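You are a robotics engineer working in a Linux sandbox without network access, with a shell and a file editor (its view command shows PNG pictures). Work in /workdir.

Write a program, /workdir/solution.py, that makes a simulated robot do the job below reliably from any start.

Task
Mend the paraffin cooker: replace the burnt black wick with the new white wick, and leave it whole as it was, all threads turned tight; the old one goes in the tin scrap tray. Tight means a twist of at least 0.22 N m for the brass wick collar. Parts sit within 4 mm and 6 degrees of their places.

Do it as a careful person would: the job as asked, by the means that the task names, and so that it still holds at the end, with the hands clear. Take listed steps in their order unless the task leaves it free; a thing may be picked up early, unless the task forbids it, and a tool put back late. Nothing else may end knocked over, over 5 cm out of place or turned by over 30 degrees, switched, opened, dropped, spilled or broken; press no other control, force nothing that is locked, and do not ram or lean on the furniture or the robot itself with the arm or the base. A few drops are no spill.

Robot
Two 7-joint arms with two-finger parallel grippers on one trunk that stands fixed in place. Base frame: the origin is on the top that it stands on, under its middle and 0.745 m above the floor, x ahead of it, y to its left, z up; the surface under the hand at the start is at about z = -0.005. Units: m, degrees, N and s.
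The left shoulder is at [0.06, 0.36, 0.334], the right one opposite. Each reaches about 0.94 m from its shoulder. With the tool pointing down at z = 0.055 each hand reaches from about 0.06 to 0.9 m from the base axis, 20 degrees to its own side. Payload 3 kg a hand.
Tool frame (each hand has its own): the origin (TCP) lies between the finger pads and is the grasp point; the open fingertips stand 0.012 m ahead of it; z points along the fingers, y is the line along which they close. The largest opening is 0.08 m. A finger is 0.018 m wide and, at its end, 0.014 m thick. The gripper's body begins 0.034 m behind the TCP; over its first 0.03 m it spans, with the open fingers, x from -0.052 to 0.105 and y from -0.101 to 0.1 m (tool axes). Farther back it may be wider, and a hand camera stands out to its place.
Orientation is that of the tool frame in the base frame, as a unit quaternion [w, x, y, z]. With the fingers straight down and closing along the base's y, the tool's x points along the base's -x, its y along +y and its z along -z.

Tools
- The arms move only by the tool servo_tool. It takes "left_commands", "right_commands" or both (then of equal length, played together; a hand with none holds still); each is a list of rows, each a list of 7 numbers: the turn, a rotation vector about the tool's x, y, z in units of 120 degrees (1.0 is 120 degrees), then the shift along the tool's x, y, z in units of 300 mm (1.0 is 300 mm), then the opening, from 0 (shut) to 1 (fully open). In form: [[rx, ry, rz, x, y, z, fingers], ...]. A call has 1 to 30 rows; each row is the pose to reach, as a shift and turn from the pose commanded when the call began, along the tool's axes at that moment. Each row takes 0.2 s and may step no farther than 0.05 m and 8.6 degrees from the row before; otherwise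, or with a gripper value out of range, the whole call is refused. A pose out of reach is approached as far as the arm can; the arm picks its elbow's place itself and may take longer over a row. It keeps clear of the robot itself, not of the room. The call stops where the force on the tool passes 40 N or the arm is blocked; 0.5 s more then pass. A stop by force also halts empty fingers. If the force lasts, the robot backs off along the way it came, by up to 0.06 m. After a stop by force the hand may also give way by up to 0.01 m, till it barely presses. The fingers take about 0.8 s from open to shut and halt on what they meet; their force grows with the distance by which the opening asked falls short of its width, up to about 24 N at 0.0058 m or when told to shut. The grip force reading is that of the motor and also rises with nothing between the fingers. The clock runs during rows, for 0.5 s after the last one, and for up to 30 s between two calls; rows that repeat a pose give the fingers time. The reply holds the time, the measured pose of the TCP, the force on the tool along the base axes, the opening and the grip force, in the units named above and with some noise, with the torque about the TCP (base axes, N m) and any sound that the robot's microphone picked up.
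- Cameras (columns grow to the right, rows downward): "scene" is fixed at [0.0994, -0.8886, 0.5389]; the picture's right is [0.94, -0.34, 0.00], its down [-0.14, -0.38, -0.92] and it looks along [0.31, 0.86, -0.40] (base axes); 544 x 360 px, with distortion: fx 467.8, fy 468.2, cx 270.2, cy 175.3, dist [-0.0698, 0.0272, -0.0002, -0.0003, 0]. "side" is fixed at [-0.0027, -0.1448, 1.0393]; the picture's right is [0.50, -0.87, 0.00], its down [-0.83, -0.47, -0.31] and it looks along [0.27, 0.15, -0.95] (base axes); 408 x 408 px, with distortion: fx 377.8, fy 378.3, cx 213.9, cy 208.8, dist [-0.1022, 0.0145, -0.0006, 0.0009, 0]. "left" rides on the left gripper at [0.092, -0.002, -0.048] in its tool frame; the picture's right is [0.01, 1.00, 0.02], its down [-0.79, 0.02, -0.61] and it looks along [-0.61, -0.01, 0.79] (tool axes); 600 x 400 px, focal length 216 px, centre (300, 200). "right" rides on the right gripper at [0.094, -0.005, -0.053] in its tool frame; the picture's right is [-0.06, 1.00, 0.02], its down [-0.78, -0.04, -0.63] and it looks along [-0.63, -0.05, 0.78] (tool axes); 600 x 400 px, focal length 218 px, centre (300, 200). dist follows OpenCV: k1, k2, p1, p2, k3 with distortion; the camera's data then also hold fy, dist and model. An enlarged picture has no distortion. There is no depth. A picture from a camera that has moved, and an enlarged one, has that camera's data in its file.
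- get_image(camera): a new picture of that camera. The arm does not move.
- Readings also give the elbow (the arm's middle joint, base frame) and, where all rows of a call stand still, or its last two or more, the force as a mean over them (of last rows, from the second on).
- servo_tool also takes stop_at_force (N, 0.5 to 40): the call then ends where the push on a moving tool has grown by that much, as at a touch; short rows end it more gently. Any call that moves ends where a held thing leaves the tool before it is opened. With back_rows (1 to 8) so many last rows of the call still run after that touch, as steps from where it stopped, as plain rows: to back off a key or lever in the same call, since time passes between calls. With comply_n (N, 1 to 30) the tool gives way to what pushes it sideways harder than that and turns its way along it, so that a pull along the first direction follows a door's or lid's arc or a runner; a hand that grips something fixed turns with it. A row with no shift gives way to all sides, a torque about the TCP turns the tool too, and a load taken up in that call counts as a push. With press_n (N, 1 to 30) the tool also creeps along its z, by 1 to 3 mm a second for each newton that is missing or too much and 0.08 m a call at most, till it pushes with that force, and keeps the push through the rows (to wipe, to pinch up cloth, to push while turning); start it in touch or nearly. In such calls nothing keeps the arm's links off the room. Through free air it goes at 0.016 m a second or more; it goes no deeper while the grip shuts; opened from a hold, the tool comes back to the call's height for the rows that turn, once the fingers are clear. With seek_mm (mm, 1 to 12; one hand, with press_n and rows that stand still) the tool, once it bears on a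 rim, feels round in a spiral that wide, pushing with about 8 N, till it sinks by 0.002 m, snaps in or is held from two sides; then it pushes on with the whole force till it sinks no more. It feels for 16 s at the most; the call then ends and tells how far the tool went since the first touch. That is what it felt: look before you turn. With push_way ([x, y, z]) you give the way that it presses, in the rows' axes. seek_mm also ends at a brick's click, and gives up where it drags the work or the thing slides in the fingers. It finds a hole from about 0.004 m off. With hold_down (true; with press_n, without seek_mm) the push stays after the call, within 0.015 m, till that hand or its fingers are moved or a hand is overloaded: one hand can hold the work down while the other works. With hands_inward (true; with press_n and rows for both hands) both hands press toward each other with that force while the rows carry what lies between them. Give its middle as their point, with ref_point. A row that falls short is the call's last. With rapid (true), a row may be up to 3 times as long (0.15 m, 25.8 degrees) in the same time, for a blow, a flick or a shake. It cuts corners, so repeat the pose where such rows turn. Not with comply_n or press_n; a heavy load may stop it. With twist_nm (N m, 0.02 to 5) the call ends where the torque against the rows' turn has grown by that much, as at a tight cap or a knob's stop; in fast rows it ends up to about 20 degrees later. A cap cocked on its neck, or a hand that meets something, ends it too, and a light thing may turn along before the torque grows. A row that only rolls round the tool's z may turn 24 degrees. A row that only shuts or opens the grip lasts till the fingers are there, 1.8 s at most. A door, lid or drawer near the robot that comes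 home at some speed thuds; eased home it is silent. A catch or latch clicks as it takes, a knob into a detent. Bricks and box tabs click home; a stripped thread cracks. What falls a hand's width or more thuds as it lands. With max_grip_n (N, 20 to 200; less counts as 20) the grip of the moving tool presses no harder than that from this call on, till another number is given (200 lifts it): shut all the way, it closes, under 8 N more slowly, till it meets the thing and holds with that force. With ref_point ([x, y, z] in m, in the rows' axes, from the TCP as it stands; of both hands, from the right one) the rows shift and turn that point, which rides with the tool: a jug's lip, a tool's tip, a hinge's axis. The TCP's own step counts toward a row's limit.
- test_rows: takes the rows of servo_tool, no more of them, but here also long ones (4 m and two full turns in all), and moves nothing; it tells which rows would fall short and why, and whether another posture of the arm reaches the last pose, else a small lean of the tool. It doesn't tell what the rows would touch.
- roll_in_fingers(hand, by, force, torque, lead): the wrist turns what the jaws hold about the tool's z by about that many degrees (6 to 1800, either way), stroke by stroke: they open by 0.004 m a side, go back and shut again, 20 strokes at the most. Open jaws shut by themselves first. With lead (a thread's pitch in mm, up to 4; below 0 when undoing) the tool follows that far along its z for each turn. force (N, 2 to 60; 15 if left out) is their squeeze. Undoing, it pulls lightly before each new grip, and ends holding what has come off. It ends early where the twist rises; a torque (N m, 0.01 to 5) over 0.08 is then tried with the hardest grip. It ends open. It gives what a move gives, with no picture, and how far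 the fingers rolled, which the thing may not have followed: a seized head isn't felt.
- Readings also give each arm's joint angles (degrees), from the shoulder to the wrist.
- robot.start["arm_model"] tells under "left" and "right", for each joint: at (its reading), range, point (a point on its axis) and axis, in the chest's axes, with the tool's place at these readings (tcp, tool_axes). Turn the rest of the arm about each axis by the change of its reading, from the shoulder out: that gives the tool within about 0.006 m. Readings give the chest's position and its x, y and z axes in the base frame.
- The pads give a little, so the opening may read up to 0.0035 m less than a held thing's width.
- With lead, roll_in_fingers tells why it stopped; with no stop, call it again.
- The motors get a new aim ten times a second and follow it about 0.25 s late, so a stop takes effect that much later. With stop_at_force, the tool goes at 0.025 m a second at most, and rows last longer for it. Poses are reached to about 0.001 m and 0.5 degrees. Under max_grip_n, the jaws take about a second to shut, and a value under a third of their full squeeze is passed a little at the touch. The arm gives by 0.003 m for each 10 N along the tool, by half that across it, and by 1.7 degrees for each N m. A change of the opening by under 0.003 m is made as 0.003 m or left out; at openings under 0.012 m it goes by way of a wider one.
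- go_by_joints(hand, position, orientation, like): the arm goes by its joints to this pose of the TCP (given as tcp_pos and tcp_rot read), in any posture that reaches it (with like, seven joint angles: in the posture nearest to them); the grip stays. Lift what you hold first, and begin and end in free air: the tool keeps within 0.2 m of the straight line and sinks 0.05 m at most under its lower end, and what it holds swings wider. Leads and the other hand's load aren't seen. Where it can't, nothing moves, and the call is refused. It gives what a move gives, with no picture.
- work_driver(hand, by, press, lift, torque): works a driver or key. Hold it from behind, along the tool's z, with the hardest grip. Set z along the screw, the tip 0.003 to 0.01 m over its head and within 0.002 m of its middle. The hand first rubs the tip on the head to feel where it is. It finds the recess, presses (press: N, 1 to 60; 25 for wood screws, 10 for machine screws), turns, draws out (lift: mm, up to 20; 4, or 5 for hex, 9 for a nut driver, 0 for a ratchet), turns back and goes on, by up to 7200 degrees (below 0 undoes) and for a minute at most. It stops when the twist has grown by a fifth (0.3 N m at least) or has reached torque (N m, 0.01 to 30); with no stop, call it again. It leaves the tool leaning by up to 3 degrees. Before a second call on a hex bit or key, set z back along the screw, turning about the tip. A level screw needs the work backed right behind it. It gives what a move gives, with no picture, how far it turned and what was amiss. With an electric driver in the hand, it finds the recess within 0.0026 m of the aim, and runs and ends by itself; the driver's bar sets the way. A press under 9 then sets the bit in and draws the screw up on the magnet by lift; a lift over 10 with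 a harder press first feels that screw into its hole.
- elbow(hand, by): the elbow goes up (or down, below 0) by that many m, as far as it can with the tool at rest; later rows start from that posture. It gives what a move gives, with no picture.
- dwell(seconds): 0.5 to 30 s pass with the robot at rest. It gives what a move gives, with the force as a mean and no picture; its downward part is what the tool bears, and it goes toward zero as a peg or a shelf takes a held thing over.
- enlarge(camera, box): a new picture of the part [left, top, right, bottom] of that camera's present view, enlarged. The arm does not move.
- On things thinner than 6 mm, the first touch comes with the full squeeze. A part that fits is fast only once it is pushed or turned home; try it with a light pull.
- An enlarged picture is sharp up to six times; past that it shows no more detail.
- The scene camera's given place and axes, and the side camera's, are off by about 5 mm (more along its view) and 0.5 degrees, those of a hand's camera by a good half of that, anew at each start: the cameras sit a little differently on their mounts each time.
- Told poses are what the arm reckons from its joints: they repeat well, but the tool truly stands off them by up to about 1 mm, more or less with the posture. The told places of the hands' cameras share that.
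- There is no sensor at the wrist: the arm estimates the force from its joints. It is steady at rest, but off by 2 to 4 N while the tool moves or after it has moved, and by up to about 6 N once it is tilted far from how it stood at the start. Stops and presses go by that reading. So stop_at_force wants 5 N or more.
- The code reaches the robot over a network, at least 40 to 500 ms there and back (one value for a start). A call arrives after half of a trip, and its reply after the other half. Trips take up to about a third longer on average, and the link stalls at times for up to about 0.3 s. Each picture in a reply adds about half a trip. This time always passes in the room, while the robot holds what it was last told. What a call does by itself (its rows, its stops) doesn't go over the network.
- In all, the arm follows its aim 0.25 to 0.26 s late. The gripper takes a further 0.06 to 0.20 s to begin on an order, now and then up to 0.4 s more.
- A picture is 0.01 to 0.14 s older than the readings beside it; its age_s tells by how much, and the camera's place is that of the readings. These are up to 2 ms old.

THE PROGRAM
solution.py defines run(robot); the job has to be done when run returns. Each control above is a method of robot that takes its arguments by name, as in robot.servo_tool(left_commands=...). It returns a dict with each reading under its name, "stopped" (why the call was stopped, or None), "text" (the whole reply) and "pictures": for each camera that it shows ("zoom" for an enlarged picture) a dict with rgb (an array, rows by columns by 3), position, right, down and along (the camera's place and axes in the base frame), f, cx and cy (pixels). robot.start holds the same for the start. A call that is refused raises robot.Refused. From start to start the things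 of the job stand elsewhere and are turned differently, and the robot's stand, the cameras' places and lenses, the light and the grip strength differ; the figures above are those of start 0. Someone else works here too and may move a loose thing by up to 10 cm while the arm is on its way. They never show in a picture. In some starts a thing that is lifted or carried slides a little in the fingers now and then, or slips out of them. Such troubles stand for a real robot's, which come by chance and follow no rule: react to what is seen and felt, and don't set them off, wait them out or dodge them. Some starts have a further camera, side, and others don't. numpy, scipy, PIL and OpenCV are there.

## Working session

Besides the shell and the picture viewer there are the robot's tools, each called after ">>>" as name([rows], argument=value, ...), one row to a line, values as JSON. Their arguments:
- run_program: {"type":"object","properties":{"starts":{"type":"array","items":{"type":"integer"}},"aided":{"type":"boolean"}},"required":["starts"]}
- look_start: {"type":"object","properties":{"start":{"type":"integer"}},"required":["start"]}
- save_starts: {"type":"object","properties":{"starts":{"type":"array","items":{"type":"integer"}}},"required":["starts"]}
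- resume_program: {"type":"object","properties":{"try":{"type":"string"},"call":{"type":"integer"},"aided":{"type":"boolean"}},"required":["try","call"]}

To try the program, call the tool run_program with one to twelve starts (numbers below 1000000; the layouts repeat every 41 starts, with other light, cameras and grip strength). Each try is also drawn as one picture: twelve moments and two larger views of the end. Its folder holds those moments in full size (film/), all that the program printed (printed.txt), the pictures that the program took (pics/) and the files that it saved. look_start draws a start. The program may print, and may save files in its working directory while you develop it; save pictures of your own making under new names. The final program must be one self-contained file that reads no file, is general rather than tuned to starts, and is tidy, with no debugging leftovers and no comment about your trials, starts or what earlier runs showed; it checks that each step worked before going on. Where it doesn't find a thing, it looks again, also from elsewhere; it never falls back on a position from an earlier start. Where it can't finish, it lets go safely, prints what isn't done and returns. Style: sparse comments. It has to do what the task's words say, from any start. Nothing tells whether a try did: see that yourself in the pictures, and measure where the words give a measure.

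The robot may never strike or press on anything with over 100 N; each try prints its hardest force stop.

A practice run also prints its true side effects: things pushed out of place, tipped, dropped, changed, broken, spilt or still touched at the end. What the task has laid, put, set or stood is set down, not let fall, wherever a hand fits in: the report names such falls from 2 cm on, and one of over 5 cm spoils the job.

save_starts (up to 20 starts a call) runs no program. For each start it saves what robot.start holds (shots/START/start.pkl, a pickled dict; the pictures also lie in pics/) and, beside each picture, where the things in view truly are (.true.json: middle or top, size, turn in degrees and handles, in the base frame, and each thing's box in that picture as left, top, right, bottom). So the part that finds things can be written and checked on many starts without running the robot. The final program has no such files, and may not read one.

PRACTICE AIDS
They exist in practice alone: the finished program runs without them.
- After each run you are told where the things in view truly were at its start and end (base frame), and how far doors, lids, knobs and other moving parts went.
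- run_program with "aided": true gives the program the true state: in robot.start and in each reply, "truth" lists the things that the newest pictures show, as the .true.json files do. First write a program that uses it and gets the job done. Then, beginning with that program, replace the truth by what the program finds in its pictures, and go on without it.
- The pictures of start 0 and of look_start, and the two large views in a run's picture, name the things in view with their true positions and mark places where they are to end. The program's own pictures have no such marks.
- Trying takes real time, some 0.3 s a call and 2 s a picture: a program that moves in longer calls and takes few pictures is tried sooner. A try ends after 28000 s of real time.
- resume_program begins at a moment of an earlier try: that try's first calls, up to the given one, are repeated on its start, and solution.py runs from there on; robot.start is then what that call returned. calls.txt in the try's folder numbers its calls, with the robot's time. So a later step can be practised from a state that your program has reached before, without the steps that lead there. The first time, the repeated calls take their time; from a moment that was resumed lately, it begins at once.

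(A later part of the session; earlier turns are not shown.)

```bash
cd /workdir && ls && wc -l src/*.py dev/*.py && cat mk.sh && cat src/a_geom.py src/b_models.py
```

```text
__pycache__
dev
mk.sh
mont.py
pics
runs
shots
solution.py
src
start0
top.py
tr.py
v
   147 src/a_geom.py
   331 src/b_models.py
   219 src/c_vision.py
   194 src/d_arm.py
   166 src/e_find.py
   258 src/f_plan.py
   523 src/g_job.py
    26 dev/drop.py
    26 dev/dv.py
    26 dev/e1.py
    29 dev/e10.py
    21 dev/e2.py
    53 dev/e3.py
     6 dev/e4.py
    45 dev/e5.py
    28 dev/e6.py
    27 dev/e7.py
    26 dev/e8.py
    26 dev/e9.py
     5 dev/ed.py
    10 dev/f1.py
    37 dev/f2.py
    29 dev/geo.py
    13 dev/h1.py
    25 dev/lay.py
    80 dev/lib0.py
    77 dev/log.py
    43 dev/m1.py
    39 dev/m2.py
    44 dev/m3.py
    13 dev/m4.py
    33 dev/p1.py
    20 dev/p2.py
    25 dev/p3.py
    89 dev/plan1.py
     5 dev/q1.py
    10 dev/q2.py
    13 dev/q3.py
     3 dev/q4.py
    10 dev/q5.py
    26 dev/q6.py
    19 dev/s1.py
    31 dev/st.py
   167 dev/w1.py
   577 dev/w2.py
    71 dev/w3.py
  3691 total
#!/bin/bash
cd /workdir
if [ "$1" = final ]; then cat src/*.py | grep -v '#dev' > solution.py; else cat src/*.py dev/log.py "$@" > solution.py; fi
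python3 -m py_compile solution.py && wc -l solution.py; python3 -m pyflakes solution.py 2>/dev/null | head
"""Mend the paraffin cooker: take it apart, swap the wick and build it up again.

Things are found by fitting solid models to the edges in the hand cameras' pictures.
Poses are 4x4 matrices in the base frame; models are in mm at scale 1.
"""
import contextlib
import copy
import functools
import itertools

import cv2
import numpy as np
from scipy import ndimage
from scipy.spatial import ConvexHull
from scipy.spatial.transform import Rotation

UP = np.array([0.0, 0.0, 1.0])
WIDE = 0.08
TOP = -0.005
LEAD = 0.00175
SURE = 0.42  # the share of an outline that must show for a thing to count as seen
OVERHANG = (0.2, 0.0, 0.1)  # how far an arm may pass the table's right, far and left edges


class Trouble(Exception):
    """A step can't be done."""


    """A step went otherwise than planned; the arguments are things to look for."""


class Lost(Again):
    """The part isn't in the fingers."""


# ---------------------------------------------------------------- geometry

def rot(axis, degrees):
    c, s = np.cos(np.radians(degrees)), np.sin(np.radians(degrees))
    i, j = {"x": (1, 2), "y": (2, 0), "z": (0, 1)}[axis]
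    T = np.eye(4)
    T[i, i], T[i, j], T[j, i], T[j, j] = c, -s, s, c
    return T


def shift(x=0.0, y=0.0, z=0.0):
    T = np.eye(4)
    T[:3, 3] = x, y, z
    return T


def turn(vector):
    T = np.eye(4)
    T[:3, :3] = cv2.Rodrigues(np.radians(np.asarray(vector, float)))[0]
    return T


def turn_of(T):
    return Rotation.from_matrix(T[..., :3, :3]).as_rotvec(degrees=True)


def about(point, T):
    return shift(*point) @ T @ shift(*-np.asarray(point))


def inv(T):
    return np.linalg.inv(T)


def apply(T, points):
    return np.asarray(points, float) @ T[:3, :3].T + T[:3, 3]


def norm(v):
    return np.linalg.norm(v, axis=-1)


def dot(a, b):
    return (a * b).sum(-1)


def apart(A, B):
    """How far two poses differ, a degree counting as a millimetre."""
    return norm((A - B)[:3, 3]) + norm(turn_of(inv(A) @ B)) / 1000


def unit(v):
    return v / np.maximum(norm(v), 1e-12)[..., None]


def wrap(angle, period=360.0):
    return (angle + period / 2) % period - period / 2


def bearing(v):
    return float(np.degrees(np.arctan2(v[1], v[0])))


def way(degrees):
    a = np.radians(degrees)
    return np.stack([np.cos(a), np.sin(a), 0 * a], -1)


def tilt(T):
    return float(np.degrees(np.arccos(np.clip(T[2, 2], -1, 1))))


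def levelled(T):
    """The same pose with its z axis swung upright about its origin."""
    axis = np.cross(T[:3, 2], UP)
    axis = unit(axis) if norm(axis) > 1e-6 else T[:3, 0]
    return about(T[:3, 3], turn(axis * tilt(T))) @ T


def raised(T, height):
    return shift(z=max(height - T[2, 3], 0)) @ T


def grid(*axes):
    return np.stack(np.meshgrid(*axes, indexing="ij"), -1).reshape(-1, len(axes))


def span(reach, step):
    n = int(np.ceil(reach / step - 1e-9))
    return np.arange(-n, n + 1) * step


def shifts(offsets):
    moves = np.tile(np.eye(4), (len(offsets), 1, 1))
    moves[:, :offsets.shape[1], 3] = offsets
    return moves


def turns(axis, angles):
    return np.array([rot(axis, angle) for angle in angles])


def place(poses, points):
    """The points at each of many poses."""
    return points @ np.swapaxes(poses[..., :3, :3], -1, -2) + poses[..., None, :3, 3]


def thinned(points, pace):
    return points[np.unique(np.round(points / pace), axis=0, return_index=True)[1]]


# ---------------------------------------------------------------- models

class Shape:
    """Upright rings (r_in, r_out, z0, z1[, x, y]), boxes (pose, half sizes) and rods (a, b, r).

    marks (r, z) add or take away circular edges; lines (a, b), if given, are the only edges.
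    """

    def __init__(self, rings=(), boxes=(), rods=(), marks=(), lines=(), pace=2.5):
        self.rings = [tuple(r) + (0.0, 0.0)[:6 - len(r)] for r in rings]
        self.boxes = [(T, inv(T), np.array(half, float)) for T, half in boxes]
        self.rods = [(np.array(a, float), np.array(b, float), r) for a, b, r in rods]
        self.pace = pace
        edges, circles = [np.zeros((0, 6))], {(r, z, 0.0, 0.0) for r, z in marks}
        for r_in, r_out, z0, z1, x, y in self.rings:
            circles ^= {(r, z, x, y) for r in (r_in, r_out) if r for z in (z0, z1)}
        for r, z, x, y in sorted(circles):
            a = np.linspace(0, 360, int(np.clip(6.3 * r / pace, 16, 110)), endpoint=False)
            edges.append(np.hstack([r * way(a) + [x, y, z], way(a + 90)]))
        if not lines:
            lines = [apply(T, pair) for T, _, half in self.boxes
                     for pair in itertools.combinations(grid(*[(-h, h) for h in half]), 2)
                     if np.count_nonzero(pair[0] - pair[1]) == 1]
        self.edges = np.vstack(edges + [self.line(*np.array(pair, float)) for pair in lines])

    def line(self, a, b):
        n = int(norm(b - a) / self.pace) - 1
        t = (np.arange(n)[:, None] + 1) / max(n + 1, 1)
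        return np.hstack([a + t * (b - a), np.tile(unit(b - a), (len(t), 1))])

    def outline(self, eye):
        """Points and tangents of the edges and silhouettes, as seen from eye."""
        found = [self.edges]
        for _, r, z0, z1, x, y in self.rings:
            to_eye = eye[:2] - [x, y]
            if norm(to_eye) > 1.3 * r:
                for side in (-1, 1):
                    p = r * way(bearing(to_eye) + side * np.degrees(np.arccos(r / norm(to_eye))))
                    found.append(self.line(p + [x, y, z0], p + [x, y, z1]))
        for a, b, r in self.rods:
            line, aside = self.line(a, b), np.r_[r * unit(np.cross(b - a, eye - a)), 0, 0, 0]
            found += [line + aside, line - aside]
        return np.vstack(found)

    def hides(self, points, eye, skin=0.3):
        """Which of the lines from points to eye run through the shape."""
        d = eye - points
        d = np.where(np.abs(d) < 1e-9, 1e-9, d)
        hit = np.zeros(len(points), bool)
        flat = dot(d[:, :2], d[:, :2])
        for r_in, r_out, z0, z1, x, y in self.rings:
            q = points[:, :2] - [x, y]
            middle = -dot(q, d[:, :2]) / flat
            miss = dot(q, q) - middle ** 2 * flat
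            outer = np.sqrt(np.maximum((r_out - skin) ** 2 - miss, 0) / flat)
            inner = np.sqrt(np.maximum((r_in + skin) ** 2 - miss, 0) / flat) * (r_in > 0)
            ta, tb = (z0 + skin - points[:, 2]) / d[:, 2], (z1 - skin - points[:, 2]) / d[:, 2]
            lo = np.maximum(np.maximum(np.minimum(ta, tb), middle - outer), 0)
            hi = np.minimum(np.minimum(np.maximum(ta, tb), middle + outer), 1)
            hit |= (lo < hi) & ((lo < middle - inner) | (hi > middle + inner))
        for _, back, half in self.boxes:
            q, e = apply(back, points), d @ back[:3, :3].T
            e = np.where(np.abs(e) < 1e-9, 1e-9, e)
            ta, tb = (skin - half - q) / e, (half - skin - q) / e
            hit |= np.maximum(np.minimum(ta, tb).max(1), 0) < np.minimum(np.maximum(ta, tb).min(1), 1)
        for a, b, r in self.rods:
            e, w = b - a, a - points
            de, dd, we, wd = d @ e, dot(d, d), w @ e, dot(w, d)
            det = np.maximum(dd * (e @ e) - de ** 2, 1e-9)
            t, s = (wd * (e @ e) - we * de) / det, (wd * de - we * dd) / det
            miss = norm(w + s[:, None] * e - t[:, None] * d)
            hit |= (miss < r - skin) & (t > 0) & (t < 1) & (abs(s - 0.5) < 0.53)
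        return hit

    def gap(self, points):
        """The distance of points from the shape, below zero inside."""
        def outside(*over):
            return np.sqrt(sum(np.maximum(v, 0) ** 2 for v in over)) + np.minimum(np.max(over, 0), 0)

        gaps = []
        for r_in, r_out, z0, z1, x, y in self.rings:
            r, z = np.hypot(points[:, 0] - x, points[:, 1] - y), points[:, 2]
            gaps.append(outside(np.maximum(r - r_out, (r_in or -r_out) - r), np.maximum(z - z1, z0 - z)))
        for _, back, half in self.boxes:
            gaps.append(outside(*(abs(apply(back, points)) - half).T))
        for a, b, r in self.rods:
            t = np.clip((points - a) @ (b - a) / dot(b - a, b - a), 0, 1)
            gaps.append(norm(points - a - t[:, None] * (b - a)) - r)
        return np.min(gaps, 0)

    def surface(self, pace):
        """Points spread over the outside."""
        def steps(a, b):
            return np.linspace(a, b, int(np.ceil(np.linalg.norm(b - a) / pace)) + 1)

        found = []
        for _, r, z0, z1, x, y in self.rings:
            found += [r * way(np.arange(0, 360, 15 if r > 30 else 30)) + [x, y, z] for z in steps(z0, z1)]
        for T, _, half in self.boxes:
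            points = grid(*[steps(-h, h) for h in half])
            found.append(apply(T, points[np.any(abs(points) == half, 1)]))
        for a, b, r in self.rods:
            found += [steps(a, b) + r * side for side in (-UP, unit((a + b) * [1, 1, 0]))]
        return np.vstack(found)

    def skin(self):
        return self.surface(6 * self.pace)


class Group:
    """Shapes fixed to each other; members are (shape, pose in mm)."""

    def __init__(self, members):
        self.members = [(shape, T, inv(T)) for shape, T in members]
        self.skin = np.vstack([apply(T, shape.skin) for shape, T in members])

    def outline(self, eye):
        found = [(shape.outline(apply(back, eye)), T) for shape, T, back in self.members]
        return np.vstack([np.hstack([apply(T, e[:, :3]), e[:, 3:] @ T[:3, :3].T]) for e, T in found])

    def hides(self, points, eye):
        return np.any([shape.hides(apply(back, points), apply(back, eye)) for shape, _, back in self.members], 0)


class Body:
    """A shape in the room. It looks the same in so many folds of a turn; 0 is round."""

    def __init__(self, shape, pose=np.eye(4), scale=1.0, folds=1):
        self.shape, self.pose, self.scale, self.folds = shape, pose, scale, folds

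    def at(self, pose):
        moved = copy.copy(self)
        moved.pose = pose
        return moved

    def world(self, points):
        return apply(self.pose, np.asarray(points) * self.scale / 1000)

    def local(self, points):
        return apply(inv(self.pose), points) * 1000 / self.scale

    def hides(self, points, eye):
        return self.shape.hides(self.local(points), self.local(eye))

    @property
    def skin(self):
        return self.world(self.shape.skin)

    @property
    def middle(self):
        return self.world(UP * self.shape.skin[:, 2].max() / 2)

    @property
    def radius(self):
        return norm(self.shape.skin[:, :2]).max() * self.scale / 1000

    def laid(self, ways):
        """Poses at these turns with its middle over the origin and its lowest point at 0."""
        own = self.at(np.eye(4))
        offsets = place(ways, own.middle[None])[:, 0]
        offsets[:, 2] = place(ways, own.skin)[..., 2].min(1)
        return shifts(-offsets) @ ways

    def gap(self, points, most=0.1):
        """Distances of points from the body, cut off at most."""
        q, k = self.local(points), self.scale / 1000
        slack = most / k + max([r for _, _, r in self.shape.rods], default=0)
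        near = np.all((q > self.shape.skin.min(0) - slack) & (q < self.shape.skin.max(0) + slack), -1)
        gaps = np.full(near.shape, most)
        gaps[near] = np.minimum(self.shape.gap(q[near]) * k, most)
        return gaps


def joined(first, *rest):
    """Bodies of one scale as a single body with the first one's pose."""
    members = [(body.shape, inv(first.pose) @ body.pose) for body in (first, *rest)]
    for _, T in members:
        T[:3, 3] *= 1000 / first.scale
    return Body(Group(members), first.pose, first.scale)


def block(x0, x1, y0, y1, z0, z1, frame=np.eye(4)):
    return (frame @ shift((x0 + x1) / 2, (y0 + y1) / 2, (z0 + z1) / 2),
            (abs(x1 - x0) / 2, abs(y1 - y0) / 2, abs(z1 - z0) / 2))


def fins(count, r0, r1, thick, z0, z1):
    return [block(r0, r1, -thick / 2, thick / 2, z0, z1, rot("z", 360 * k / count)) for k in range(count)]


def hoop(r, z, wire):
    return [(r * way(a) + z * UP, r * way(a + 22.5) + z * UP, wire) for a in np.arange(0, 360, 22.5)]


def fingers(width, e=0.0):
    w = width * 500
    finger = [block(-9 - e, 9 + e, w - e / 3, w + 14 + e, -7, 12 + e),
              block(-10.5 - e, 10.5 + e, -3.5 - e, 3 + e, -26, 2, shift(0, w + 12, -5) @ rot("x", 35)),
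              block(-11 - e, 11 + e, w + 15 - e, w + 28 + e, -40, -21 + e)]
    return [(rot("z", a) @ T, half) for T, half in finger for a in (0, 180)]


def hand_shape(width):
    """What of the hand its own camera sees."""
    return Shape(boxes=[block(-52, 31, -101, 101, -100, -35), *fingers(width, 1)], pace=50)


@functools.lru_cache(maxsize=None)
def hand_points(width):
    return np.vstack([thinned(HAND.skin, 9), thinned(Shape(boxes=fingers(width), pace=50).surface(14), 4)]) / 1000


HAND = Shape(boxes=[block(-33, 33, -103, 103, -110, -34), block(-52, -33, -25, 25, -90, -36),
                    block(33, 75, -8, 8, -100, -58), block(75, 113, -16, 16, -80, -37),
                    block(-36, 36, -92, -54, -152, -115)], pace=3.2)
PADS = Shape(boxes=fingers(WIDE), pace=1, lines=[np.array(line) * [1, s, 1] for s in (-1, 1) for line in (
    [(9, 49.15, -5.7), (9, 49.15, 9.5)], [(9, 54.2, -5.7), (9, 54.2, 9.5)], [(9, 40, 9.5), (9, 54.2, 9.5)],
    [(9, 40, -5.7), (9, 49.15, -5.7)], [(-9, 40, -5.15), (-9, 49.15, -5.15)])])
COOKER = Shape([(0, 99.4, 0, 48.2), (92, 99.4, 48.2, 57.1), (33.7, 37.8, 74.8, 141.4), (0, 27.8, 74.8, 147.5),
                (78, 83, 164, 168.5)], marks=[(99.4, 0)])
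FACE = rot("x", 60)
LEAFLET = Shape(
    boxes=[block(-210, 210, 0, 305, -4, 0, FACE), block(-210, 210, 100, 195, 0, 160)],
    lines=[apply(FACE, [(-210, y, 0), (210, y, 0)]) for y in (0, 96, 186, 274, 305)]
    + [apply(FACE, [(x, y, 0), (x, 274, 0)]) for x, y in ((-210, 0), (-101, 96), (0, 0), (101, 96), (210, 0))],
    pace=9)
TRAY = Shape(
    boxes=[block(-58, 58, -48, 48, 0, 3), block(-58, -55, -48, 48, 0, 24), block(55, 58, -48, 48, 0, 24),
           block(-58, 58, -48, -45, 0, 24), block(-58, 58, 45, 48, 0, 24)],
    lines=[line for s in (-1, 1) for line in (
        [(-48, 47 * s, 24), (48, 47 * s, 24)], [(57 * s, -38, 24), (57 * s, 38, 24)],
        [(-48, 48 * s, 4), (48, 48 * s, 4)], [(58 * s, -38, 4), (58 * s, 38, 4)])])
TANK = Shape([(0, 99.4, 0, 48.2), (92, 99.4, 48.2, 57.1), (0, 23.6, 48.2, 57.1), (12.2, 15.4, 57.1, 89.5)],
             marks=[(99.4, 0)])
CAP = (45.5, -45.5, 60.2)
FITTINGS = Shape([(0, 12.2, 48.2, CAP[2], *CAP[:2])], rods=[((79, -79, 34), (85.5, -85.5, 34), 13)])
STAND = Shape(boxes=fins(4, 17.5, 93.4, 3.4, 120.3, 134.7), pace=4,
              rods=hoop(81.4, 118.1, 2.4) + hoop(89, 3.6, 2.7)
              + [(89 * way(a) + 3.6 * UP, 80.7 * way(a) + 118.1 * UP, 2.4) for a in range(0, 360, 90)])
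STAND_HULL = Shape([(0, 93, 0, 134.7)])
SPREADER = Shape([(0, 13.5, 0, 7.6), (0, 27.8, 7.6, 10.4), (0, 7.5, 10.4, 23.8)], pace=1.8)
CASING = Shape([(33.7, 37.8, 0, 66.6)], fins(2, 37.6, 63.5, 6, 44, 63.4))
OUTER = Shape([(22.6, 40.8, 0, 3), (22.6, 33.1, 3, 9.6), (22.6, 26.3, 9.6, 70.4)],
              marks=[(26.3, 13), (26.3, 66.5)])
INNER = Shape([(0, 11.3, 0, 9), (14.5, 18.4, 9, 64.2)], marks=[(18.4, 14.5), (18.4, 60.4)], pace=2)
COLLAR = Shape([(24.3, 27.6, 0, 9), (22.1, 27.6, 9, 19.9)])
WICK = Shape([(16, 23.4, 0, 2.4), (16, 20.7, 2.4, 19.7), (16.2, 21, 19.7, 30.2)], marks=[(20.7, 19.7), (16.2, 19.7)],
             pace=2)
MOUNTS = Shape(
    [(0, 53, -20, 70)] + [(0, r, -20, z, 60, y) for y in (-360, 360) for r, z in ((76, 70), (62, 270))],
    [block(-110, 54, -28, 28, 70, 108)] + [block(-110, x, y - 97, y + 97, -20, z)
                                           for y in (-360, 360) for x, z in ((157, 2), (70, 60))],
    [((-15, 0, 110), (-150, 0, 800), 22)], pace=20)


class Part(Body):
    """A part of the cooker. In mm: its foot's height when seated, the lift that frees it and how much
    of that is a snug fit; hold is the width gripped, how far out and how low the fingertips go; spare
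    is the width, the offset and the heights at which it is gripped when it lies awkwardly."""

    def __init__(self, name, shape, seat, lift, snug, hold, spare, folds=0):
        super().__init__(shape, shift(z=-1), folds=folds)
        self.name, self.seat, self.lift, self.snug, self.hold, self.spare = name, seat, lift, snug, hold, spare
        self.seated, self.away, self.awkward, self.yaw, self.tips = True, False, False, 0.0, hold[2]
        tilts = np.arange(-1, 182)
        heights = -place(turns("x", tilts), shape.skin - shape.skin.mean(0))[..., 2].min(1)
        slope = np.diff(heights)
        self.rests = tilts[1:-1][(slope[:-1] < 0) & (slope[1:] > 0)]
        self.steady = 0.75 * np.argmax(slope[1:] < 0)

    def metres(self, mm):
        return mm * self.scale / 1000

    @property
    def thick(self):
        return self.metres((self.spare if self.awkward else self.hold)[0])

    @property
    def opening(self):
        return round(self.thick + (0.011 if self.shape in (COLLAR, WICK) and not self.awkward else 0.016), 3)

    def rise(self, from_seat=False):
        """The lift that takes the open fingers clear of it, and it clear of its seat."""
        depth = 45 if self.awkward else self.shape.skin[:, 2].max() - self.tips
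        return self.metres(max(depth, self.lift * from_seat)) + 0.022

    @property
    def solid(self):
        return Body(STAND_HULL, self.pose, self.scale) if self.shape is STAND else self

    def grips(self):
        """Tool poses in the part's axes, and what speaks against each."""
        if self.awkward:
            _, out, heights = self.spare
            found = [(rot("z", yaw) @ shift(0, *self.metres(np.array([y, z]))) @ facing(0, pitch) @ shift(z=-back),
                      30 * back) for yaw, y, z, pitch, back in itertools.product(
                range(0, 360, 15), {out, -out}, heights, range(-180, 180, 5), (0, 0.005, 0.013))
                     if back < 0.01 or self.shape in (COLLAR, WICK)]
        else:
            out, pitches = self.hold[1], [0] if self.shape is COLLAR else np.arange(-14, 50, 7)
            found = [(rot("z", yaw) @ shift(-self.metres(x), 0, self.metres(self.tips) + way(pitch) @ [0.012, 0.009, 0])
                      @ facing(0, pitch), (pitch / 75) ** 2 + max(-pitch, 0) / 25 + 0.4 * (x != out))
                     for yaw, pitch, x in itertools.product(range(0, 360, 360 // (self.folds or 24)), pitches, {out, -out})]
        points = self.metres(np.vstack([self.shape.skin, self.shape.edges[::2, :3]]))
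        pads, kept = Body(Shape(boxes=fingers(self.opening), pace=50)), []
        for grip, cost in found:
            _, askew, upward = (self.pose @ grip)[2, :3]
            if (upward < -0.2 and abs(askew) < (0.8 if self.folds else 0.14)
                    and Body(HAND, grip).gap(points).min() > 0.003 and pads.at(grip).gap(points).min() > 0):
                kept.append((grip, cost + abs(askew)))
        return np.reshape([grip for grip, _ in kept], (-1, 4, 4)), np.array([cost for _, cost in kept])

    def way_out(self, tool):
        """The direction in which open fingers leave it."""
        across, along = tool[:3, 1], tool[:3, 2]
        return -along if self.shape is CASING and self.awkward else unit(UP - across[2] * across)


def cooker_parts():
    """From the top down, and then the new wick."""
    return [Part("pot stand", STAND, 48.2, 113, 9, (3.4, 30, 117), (4.8, 81.4, [118]), folds=4),
            Part("flame spreader", SPREADER, 137.1, 8, 8, (15, 0, 12), (55.6, 0, [9])),
            Part("casing", CASING, 74.8, 70, 7, (6, -53, 43), (4.6, 35.7, [7, 60]), folds=2),
            Part("outer sleeve", OUTER, 71.9, 73, 16, (52.6, 0, 44), (52.6, 0, [25, 42, 60])),
            Part("inner sleeve", INNER, 80.6, 9, 9, (36.8, 0, 36), (36.8, 0, [20, 37, 54])),
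            Part("collar", COLLAR, 51.8, 38, 36, (55.2, 0, 2.5), (55.2, 0, [10])),
            Part("burnt wick", WICK, 57.1, 33, 33, (41.4, 0, 12), (41.4, 0, [16])),
            Part("new wick", WICK, 57.1, 33, 33, (41.4, 0, 10), (41.4, 0, [16]))]
```

```bash
cd /workdir && cat src/c_vision.py src/d_arm.py
```

```text
# ---------------------------------------------------------------- vision

def sample(image, uv):
    """Bilinear values at picture points of any shape; zero outside."""
    flat = np.clip(uv.reshape(-1, 2) - 0.5, -9, 9999).astype(np.float32)
    n = len(flat)
    flat = np.pad(flat, ((0, -n % 1024 + 1024 * (n == 0)), (0, 0))).reshape(-1, 1024, 2)
    values = cv2.remap(image, flat, None, cv2.INTER_LINEAR)
    return values.reshape(-1, *image.shape[2:])[:n].reshape(uv.shape[:-1] + image.shape[2:])


class View:
    """A hand camera's picture. fix, shared with the arm, shifts and turns the camera about the TCP."""

    def __init__(self, picture, hand, fix):
        self.rgb = picture["rgb"]
        self.f, self.centre = picture["f"], np.array([picture["cx"], picture["cy"]])
        told = np.eye(4)
        told[:3] = np.stack([picture[k] for k in ("right", "down", "along", "position")], 1)
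        self.hand, self.fix, self.mount = hand, fix, inv(hand.pose) @ told
        self.tone = np.log(cv2.GaussianBlur(self.rgb.astype(np.float32), (0, 0), 1.0) + 25)
        self.grain = float(np.median(norm(np.gradient(self.tone, axis=1)))) + 0.001
        self.fields, self.mask = {}, np.ones(self.rgb.shape[:2], np.float32)

    @property
    def pose(self):
        return self.hand.pose @ shift(*self.fix[:3]) @ turn(self.fix[3:]) @ self.mount

    @property
    def eye(self):
        return self.pose[:3, 3]

    def project(self, points):
        q = apply(inv(self.pose), points)
        return self.centre + self.f * q[..., :2] / np.maximum(q[..., 2:], 1e-3)

    def rays(self, uv):
        q = (uv - self.centre) / self.f
        return unit(np.concatenate([q, np.ones_like(q[..., :1])], -1) @ self.pose[:3, :3].T)

    def pixels(self, length, point):
        return self.f * length / max(apply(inv(self.pose), point)[2], 0.03)

    def shows(self, points, others=()):
        uv = self.project(points)
        seen = np.all((uv > 3) & (uv < np.array(self.rgb.shape[1::-1]) - 3), -1)
        for body in others:
            seen[seen] = ~body.hides(points[seen], self.eye)
        return seen

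    def uncovered(self, others=(), level=0.0):
        """At a quarter of the picture's size: 1 where the table's plane would show."""
        rows, columns = self.rgb.shape[:2]
        rays = self.rays(grid(np.arange(2, rows, 4), np.arange(2, columns, 4))[:, ::-1])
        points = self.eye + rays * (level - self.eye[2]) / np.minimum(rays[:, 2:], -0.1)
        mask = self.shows(points, (self.hand, *others)).reshape(len(range(2, rows, 4)), -1)
        return ndimage.binary_erosion(mask).astype(np.float32)

    def open(self):
        return self.uncovered()

    def outline(self, body, others=(), framed=True):
        """The body's visible edge points (its own axes) and their normals in the picture."""
        edges = body.shape.outline(body.local(self.eye))
        points = body.world(edges[:, :3])
        covers = () if body.shape is PADS else (body, self.hand, *others)
        edges = edges[self.shows(points, covers) if framed else ~body.hides(points, self.eye)]
        return edges, self.normals(body.world(edges[:, :3]), body.world(edges[:, :3] + edges[:, 3:]))[1]

    def without(self, bodies):
        """The same picture with the edges of known things wiped out."""
        view = copy.copy(self)
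        view.fields, view.mask = {}, self.mask.copy()
        for body in bodies:
            edges = self.outline(body, bodies)[0]
            ends = [self.project(body.world(edges[:, :3] + s * edges[:, 3:])).astype(int).tolist() for s in (-3, 3)]
            for a, b in zip(*ends):
                cv2.line(view.mask, a, b, 0, 3)
        return view

    def normals(self, points, onward):
        uv = self.project(points)
        along = unit(self.project(onward) - uv)
        return uv, along[..., ::-1] * [-1, 1]

    def field(self, blur):
        """Edge direction as a doubled angle, of length near 1 on a clear edge."""
        level = int(np.clip(np.round(2 * np.log2(max(blur, 0.7))), -1, 8))
        if level not in self.fields:
            sigma = 2 ** (level / 2)
            gy, gx = np.gradient(self.tone, axis=(0, 1))
            xx, yy, xy = (gx * gx).sum(2), (gy * gy).sum(2), (gx * gy).sum(2)
            field = np.dstack([xx - yy, 2 * xy]) * (self.mask / (xx + yy + (4 * self.grain) ** 2))[..., None]
            field = cv2.GaussianBlur(field, (0, 0), sigma) * np.hypot(1, sigma / 1.6)
            self.fields[level] = (field / np.maximum(norm(field), 1)[..., None]).astype(np.float32)
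        return self.fields[level]

    def agreement(self, uv, normals, blur):
        field = sample(self.field(blur), uv)
        nx, ny = normals[..., 0], normals[..., 1]
        return field[..., 0] * (nx * nx - ny * ny) + field[..., 1] * 2 * nx * ny

    def edges_near(self, uv, normals, reach):
        """The likeliest edge along each normal, and how far to trust it."""
        steps = np.arange(-np.ceil(2 * reach) - 2, np.ceil(2 * reach) + 3)
        line = uv[:, None] + steps[:, None] * normals[:, None]
        along = normals[:, None, ::-1] * [-1, 1]
        profile = sum(sample(self.tone, line + k * along) for k in (-2, 0, 2)) / 3
        slope = norm(profile[:, 2:] - profile[:, :-2]) / 2
        slope[np.any(profile[..., 0] < 3, 1)] = 0
        a, b, c = slope[:, :-2], slope[:, 1:-1], slope[:, 2:]
        clear = b ** 2 / (b ** 2 + (3 * self.grain) ** 2)
        worth = (b > a) * (b >= c) * clear * np.sqrt(b) * np.exp(-0.5 * (steps[2:-2] / reach) ** 2)
        i, k = np.arange(len(uv)), worth.argmax(1)
        a, b, c = a[i, k], b[i, k], c[i, k]
        offset = steps[2:-2][k] + np.clip(0.5 * (c - a) / np.maximum(2 * b - a - c, 1e-6), -0.5, 0.5)
        return uv + offset[:, None] * normals, clear[i, k] * (worth[i, k] > 0)


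def pair_edges(view, bodies, others, reach):
    """Per body: model points, normals, the picture's edge points and their weights."""
    pairs = []
    for body in bodies:
        edges, normals = view.outline(body, [b for b in (*bodies, *others) if b is not body])
        points = body.world(edges[:, :3])
        width = max(view.pixels(reach, points.mean(0)), 1.2) if len(points) else 1.2
        pairs.append((edges[:, :3], normals, *view.edges_near(view.project(points), normals, width), width))
    return pairs


def solve(views, build, x, spread, pairs, rounds=3):
    """Robust least squares on paired edges; spread is the prior width of each parameter about 0."""
    def misses(x):
        bodies = build(x)
        return np.concatenate([((view.project(body.world(p[0])) - p[2]) * p[1]).sum(1)
                               for view, row in zip(views, pairs) for body, p in zip(bodies, row)])

    trust = np.concatenate([p[3] for row in pairs for p in row])
    width = np.concatenate([np.full(len(p[3]), p[4] / 2) for row in pairs for p in row])
    for _ in range(rounds):
        r = misses(x)
        J = np.stack([(misses(x + d * 1e-3) - r) * 1e3 for d in np.diag(spread)], 1)
        w = trust / (1 + (r / width) ** 2) / (4 * width) ** 2
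        x = x - spread * np.linalg.solve(J.T @ (w[:, None] * J) + np.eye(len(x)), J.T @ (w * r) + x / spread)
    build(x)
    return x


def refine(views, build, spread, others=(), reaches=(0.0015, 0.001, 0.0006, 0.0005), x=None):
    """Adjust the parameters of build(x), a list of bodies, till their edges lie on the pictures'."""
    spread = np.array(spread, float)
    x = np.zeros(len(spread)) if x is None else x
    for reach in reaches:
        bodies = build(x)
        x = solve(views, build, x, spread, [pair_edges(v, bodies, others, reach) for v in views])
    return x


def match(views, body, others=(), tolerance=0.0004):
    """The share of the body's visible outline that the pictures bear out."""
    values, tolerance = [], 0.002 if body.shape is TRAY else tolerance
    for view in views:
        edges, normals = view.outline(body, others)
        points = body.world(edges[:, :3])
        if len(points):
            values.append(view.agreement(view.project(points), normals, view.pixels(tolerance, points.mean(0))))
    return float(np.concatenate(values).sum() / (sum(map(len, values)) + 5)) if values else 0.0


def match_moves(views, body, moves, tolerance, others=(), most=160):
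    """match() for many small rigid moves of the body at once."""
    total, count = np.zeros(len(moves)), 5
    for view in views:
        edges, _ = view.outline(body, others)
        if not len(edges):
            continue
        edges = edges[np.linspace(0, len(edges) - 1, min(most, len(edges))).astype(int)]
        ends = np.stack([body.world(edges[:, :3]), body.world(edges[:, :3] + edges[:, 3:])])
        blur = view.pixels(tolerance, ends[0].mean(0))
        for i in range(0, len(moves), 2000):
            moved = place(moves[i:i + 2000], ends[:, None])
            total[i:i + 2000] += view.agreement(*view.normals(*moved), blur).sum(1)
        count += len(edges)
    return total / count


def best_move(views, body, moves, tolerance, others=()):
    return body.at(moves[match_moves(views, body, moves, tolerance, others).argmax()] @ body.pose)


def slide(views, body, reaches, others=(), axes=np.eye(3), finest=0.0012):
    """The body shifted along the axes, within reaches, to where it matches best."""
    reaches = np.array(reaches, float)
    while reaches.max() > finest:
        step = np.clip(reaches.max() / 8, 0.0007, 0.005)
        body = best_move(views, body, shifts(grid(*[span(r, step) for r in reaches]) @ axes), 0.6 * step, others)
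        reaches = np.minimum(reaches, 1.5 * step)
    return body


def swivel(views, body, reach, others=(), step=1.5):
    """The body turned about its own axis to where it matches best."""
    sectors = span(max(reach - 15, 0), 30)
    moves = body.pose @ turns("z", span(min(reach, 15), step)) @ inv(body.pose)
    tries = [best_move(views, body.at(body.pose @ rot("z", a)), moves, 0.001, others) for a in sectors]
    return max(tries, key=lambda b: match(views, b, others, 0.001))


def fit(views, body, spread, others=(), frame=None, **options):
    """The body with its pose refined; spread bounds the shifts and turns along the frame's axes."""
    frame = shift(*body.middle) if frame is None else frame

    def build(x):
        return [body.at(frame @ shift(*x[:3]) @ turn(x[3:]) @ inv(frame) @ body.pose)]

    return build(refine(views, build, np.maximum(spread, 1e-7), others, **options))[0]


# ---------------------------------------------------------------- arms

def facing(yaw, pitch=0.0):
    """Fingers down with the camera looking toward yaw; pitch raises the camera's side."""
    return rot("z", yaw) @ rot("y", 180 + pitch)


def eased(length):
    """Shares of a way of so many full-speed rows, starting and ending gently."""
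    for n in itertools.count(1):
        speeds = np.minimum(np.minimum(np.arange(n), np.arange(n)[::-1]) * 0.4 + 0.2, 1)
        if speeds.sum() >= length:
            return np.cumsum(speeds) / speeds.sum()


class Arm:
    UPPER, FORE, CROOK, WRIST, HAND = 0.3266, 0.3928, 0.2116, 0.088, 0.207
    GIVE = 0.0003  # metres a newton, along the tool

    def __init__(self, robot, side, readings):
        self.robot, self.side, self.readings = robot, side, readings
        model = readings["arm_model"][side]
        self.shoulder = np.add(readings["chest position"], model["point"][0])
        self.sense = np.sign(model["axis"][0][2])
        self.mid_roll = np.mean(model["range"][6]) * np.sign(np.dot(model["axis"][6], model["tool_axes"][2]))
        self.aim, self.opening, self.fix = self.pose, WIDE, np.zeros(6)
        self.lens = self.call("get_image", camera=side)["pictures"][side]
        self.mount = self.view(self.lens).mount

    def call(self, name, **arguments):
        try:
            reply = getattr(self.robot, name)(**arguments)
        except self.robot.Refused as refusal:
            note('REFUSED', refusal)  #dev
            raise Again from refusal
        self.readings.update(reply)
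        return reply

    def reading(self, name):
        return np.array(self.readings[f"{self.side}_{name}"], float)

    @property
    def pose(self):
        T = shift(*self.reading("tcp_pos"))
        T[:3, :3] = Rotation.from_quat(np.roll(self.reading("tcp_rot"), -1)).as_matrix()
        return T

    @property
    def width(self):
        return float(self.reading("width"))

    @property
    def yaw(self):
        return self.polar(self.pose)[3]

    def posture(self, T):
        """Elbow, wrist, the last joint's roll and the slack in reach (m) at tool poses T."""
        z = T[..., :3, 2]
        flange = T[..., :3, 3] - self.HAND * z - self.shoulder
        hinge = unit(np.cross(UP, flange))
        for _ in range(5):
            out = unit(np.cross(z, hinge))
            wrist = flange - self.WRIST * out
            far, level = norm(wrist), unit(wrist * [1, 1, 0])
            fold = np.clip((self.UPPER ** 2 + far ** 2 - self.FORE ** 2) / (2 * self.UPPER * far), -1, 1)
            rise = (np.arcsin(wrist[..., 2] / far) + np.arccos(fold))[..., None]
            elbow = self.UPPER * (level * np.cos(rise) + UP * np.sin(rise))
            side, line = np.cross(UP, level), unit(wrist - elbow)
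            fore = line * np.cos(self.CROOK) + np.cross(side, line) * np.sin(self.CROOK)
            hinge = unit(np.cross(fore, z) + 1e-6 * side)
            hinge *= np.sign(dot(hinge, side))[..., None]
        bend = np.degrees(np.arctan2(dot(np.cross(fore, z), side), dot(fore, z)))
        roll = wrap(np.degrees(np.arctan2(dot(T[..., :3, 1], out), -dot(T[..., :3, 0], out))) - self.mid_roll)
        slack = np.min([far - 0.225, 0.7 - far, (bend - 4) / 400, (150 - bend) / 400,
                        (152 - abs(roll)) / 1000, level[..., 0] + 0.5], 0)
        return elbow + self.shoulder, wrist + self.shoulder, roll, slack

    def polar(self, T):
        """Radius and bearing from the shoulder, height, unwound yaw and the tool's lean."""
        p = T[:3, 3] - self.shoulder
        upright = T @ rot("y", 180)
        yaw = bearing([upright[0, 0] + upright[1, 1], upright[1, 0] - upright[0, 1]])
        near = bearing(p) - self.posture(T)[2] - self.mid_roll
        return np.array([norm(p[:2]), bearing(p), p[2], near + wrap(yaw - near),
                         *turn_of(inv(facing(yaw)) @ T)[:2]])

    def between(self, a, b, shares, bulge=0.0):
        """Poses on the way from a to b, swinging round the shoulder."""
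        qa, qb, poses = self.polar(a), self.polar(b), []
        for t in shares:
            r, angle, z, yaw, *lean = qa + t * (qb - qa)
            place = self.shoulder + (r + bulge * np.sin(np.pi * t)) * way(angle) + z * UP
            poses.append(shift(*place) @ facing(yaw) @ turn([*lean, 0]))
        return np.array(poses)

    def bodies(self, T):
        joints = 1000 * np.array([self.shoulder, *self.posture(T)[:2], *apply(T, np.outer([-0.22, -0.12], UP))])
        x, y, z = joints[0]
        links = Shape([(0, 135, z - 75, z + 70, x, y)], rods=list(zip(joints, joints[1:], (100, 90, 70, 55))), pace=9)
        return [Body(links), Body(HAND, T), Body(PADS, T)]

    def send(self, steps, **options):
        """Play rows of turns (degrees) and shifts (m). Returns why it stopped, if it did."""
        rows = [[*map(float, np.r_[s[:3] / 120, s[3:] / 0.3]), float(self.opening / WIDE)] for s in steps]
        stopped = self.call("servo_tool", **{f"{self.side}_commands": rows}, **options)["stopped"]
        miss = inv(self.pose) @ self.aim @ shift(*steps[-1][3:]) @ turn(steps[-1][:3])
        share = 0 if stopped or apart(miss, np.eye(4)) > 0.003 else 0.6
        self.aim = self.pose @ shift(*share * miss[:3, 3]) @ turn(share * turn_of(miss))
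        if self.opening == 0 and (self.width < 0.001 or "left the tool" in (stopped or "")):
            raise Lost
        return stopped

    def play(self, poses, **options):
        steps = inv(self.aim) @ poses
        stopped = self.send(np.hstack([turn_of(steps), steps[:, :3, 3]]), **options)
        return stopped or ("out of reach" if apart(self.pose, poses[-1]) > 0.008 else None)

    def move(self, goal, pace=0.036, bulge=0.0, rows=None, **options):
        """Go to goal at pace metres a row. Returns why it stopped, if it did.

        With rows, the way is through free air: after so many the elbow is set right, and a stop is backed away from.
        """
        start = self.aim
        if apart(self.pose, goal) < (0.003 if rows else 0.001):
            return None
        probe = self.between(start, goal, np.linspace(0, 1, 13), bulge)
        steps = inv(probe[:-1]) @ probe[1:]
        length = 12 * max(norm(steps[:, :3, 3]).max() / pace, norm(turn_of(steps)).max() / 7.6)
        legs = int(length // (rows or 27)) + 1
        for leg in range(legs):
            poses = self.between(start, goal, (leg + eased(length / legs)) / legs, bulge)
            stopped = self.play(poses, **options)
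            if stopped and rows:
                self.move(poses[max(np.argmin([apart(self.pose, T) for T in poses]) - 3, 0)], pace)
            if rows and length > 3:
                self.square_up()
            if stopped:
                return stopped

    def raise_elbow(self):
        if self.posture(self.pose)[0][2] - self.reading("elbow")[2] > 0.008:
            self.call("elbow", hand=self.side, by=0.3)

    def square_up(self):
        """The elbow drifts aside as the hand turns; bring it back to where posture() has it."""
        self.raise_elbow()
        like = self.reading("joint angles")
        if abs(like[2]) > 12:
            like[0], like[2] = self.sense * self.polar(self.pose)[1], 0
            with contextlib.suppress(Again):
                self.call("go_by_joints", hand=self.side, position=self.reading("tcp_pos").tolist(),
                          orientation=self.reading("tcp_rot").tolist(), like=like.tolist())
            self.aim = self.pose

    def roll(self, degrees, pace, rise=0.0, push=0.0, **options):
        """Turn clockwise about the fingers' axis at pace degrees a row, bearing down with push newtons."""
        shares = np.linspace(0, 1, int(abs(degrees) / pace) + 2)[1:]
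        steps = np.outer(np.r_[0, 0, shares, 1, 1] if push else shares, [0, 0, degrees, 0, 0, -rise])
        steps[:-1, 5] += push * self.GIVE
        stopped = self.send(steps, **options)
        if stopped and push:
            self.ease()
        return stopped

    def ease(self):
        """Stop bearing down."""
        self.play(shift(z=max(self.reading("ft_force")[2], 0) * self.GIVE) @ self.aim[None])

    def feel_way_in(self):
        self.send(np.zeros((4, 6)), press_n=7, seek_mm=3, push_way=(-self.aim[2, :3]).tolist())
        self.ease()

    def jaws(self, opening):
        self.opening = min(opening, WIDE)
        self.send(np.zeros((1, 6)))

    def view(self, picture):
        return View(picture, Body(hand_shape(self.width), self.pose), self.fix)

    def look(self, points=None):
        """A picture, enlarged to frame the points."""
        if points is not None:
            size = np.array(self.lens["rgb"].shape[1::-1])
            q = apply(inv(self.pose @ self.mount), points)
            uv = [self.lens["cx"], self.lens["cy"]] + self.lens["f"] * q[:, :2] / np.maximum(q[:, 2:], 0.01)
            lo, hi = np.clip(uv.min(0) - 12, 0, size), np.clip(uv.max(0) + 12, 0, size)
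            extent = size * max(((hi - lo) / size).max(), 0.2)
            if extent[0] < 0.95 * size[0]:
                lo = np.clip((lo + hi - extent) / 2, 0, size - extent)
                box = [int(v) for v in (*lo, *(lo + extent))]
                return self.view(self.call("enlarge", camera=self.side, box=box)["pictures"]["zoom"])
        return self.view(self.call("get_image", camera=self.side)["pictures"][self.side])
```

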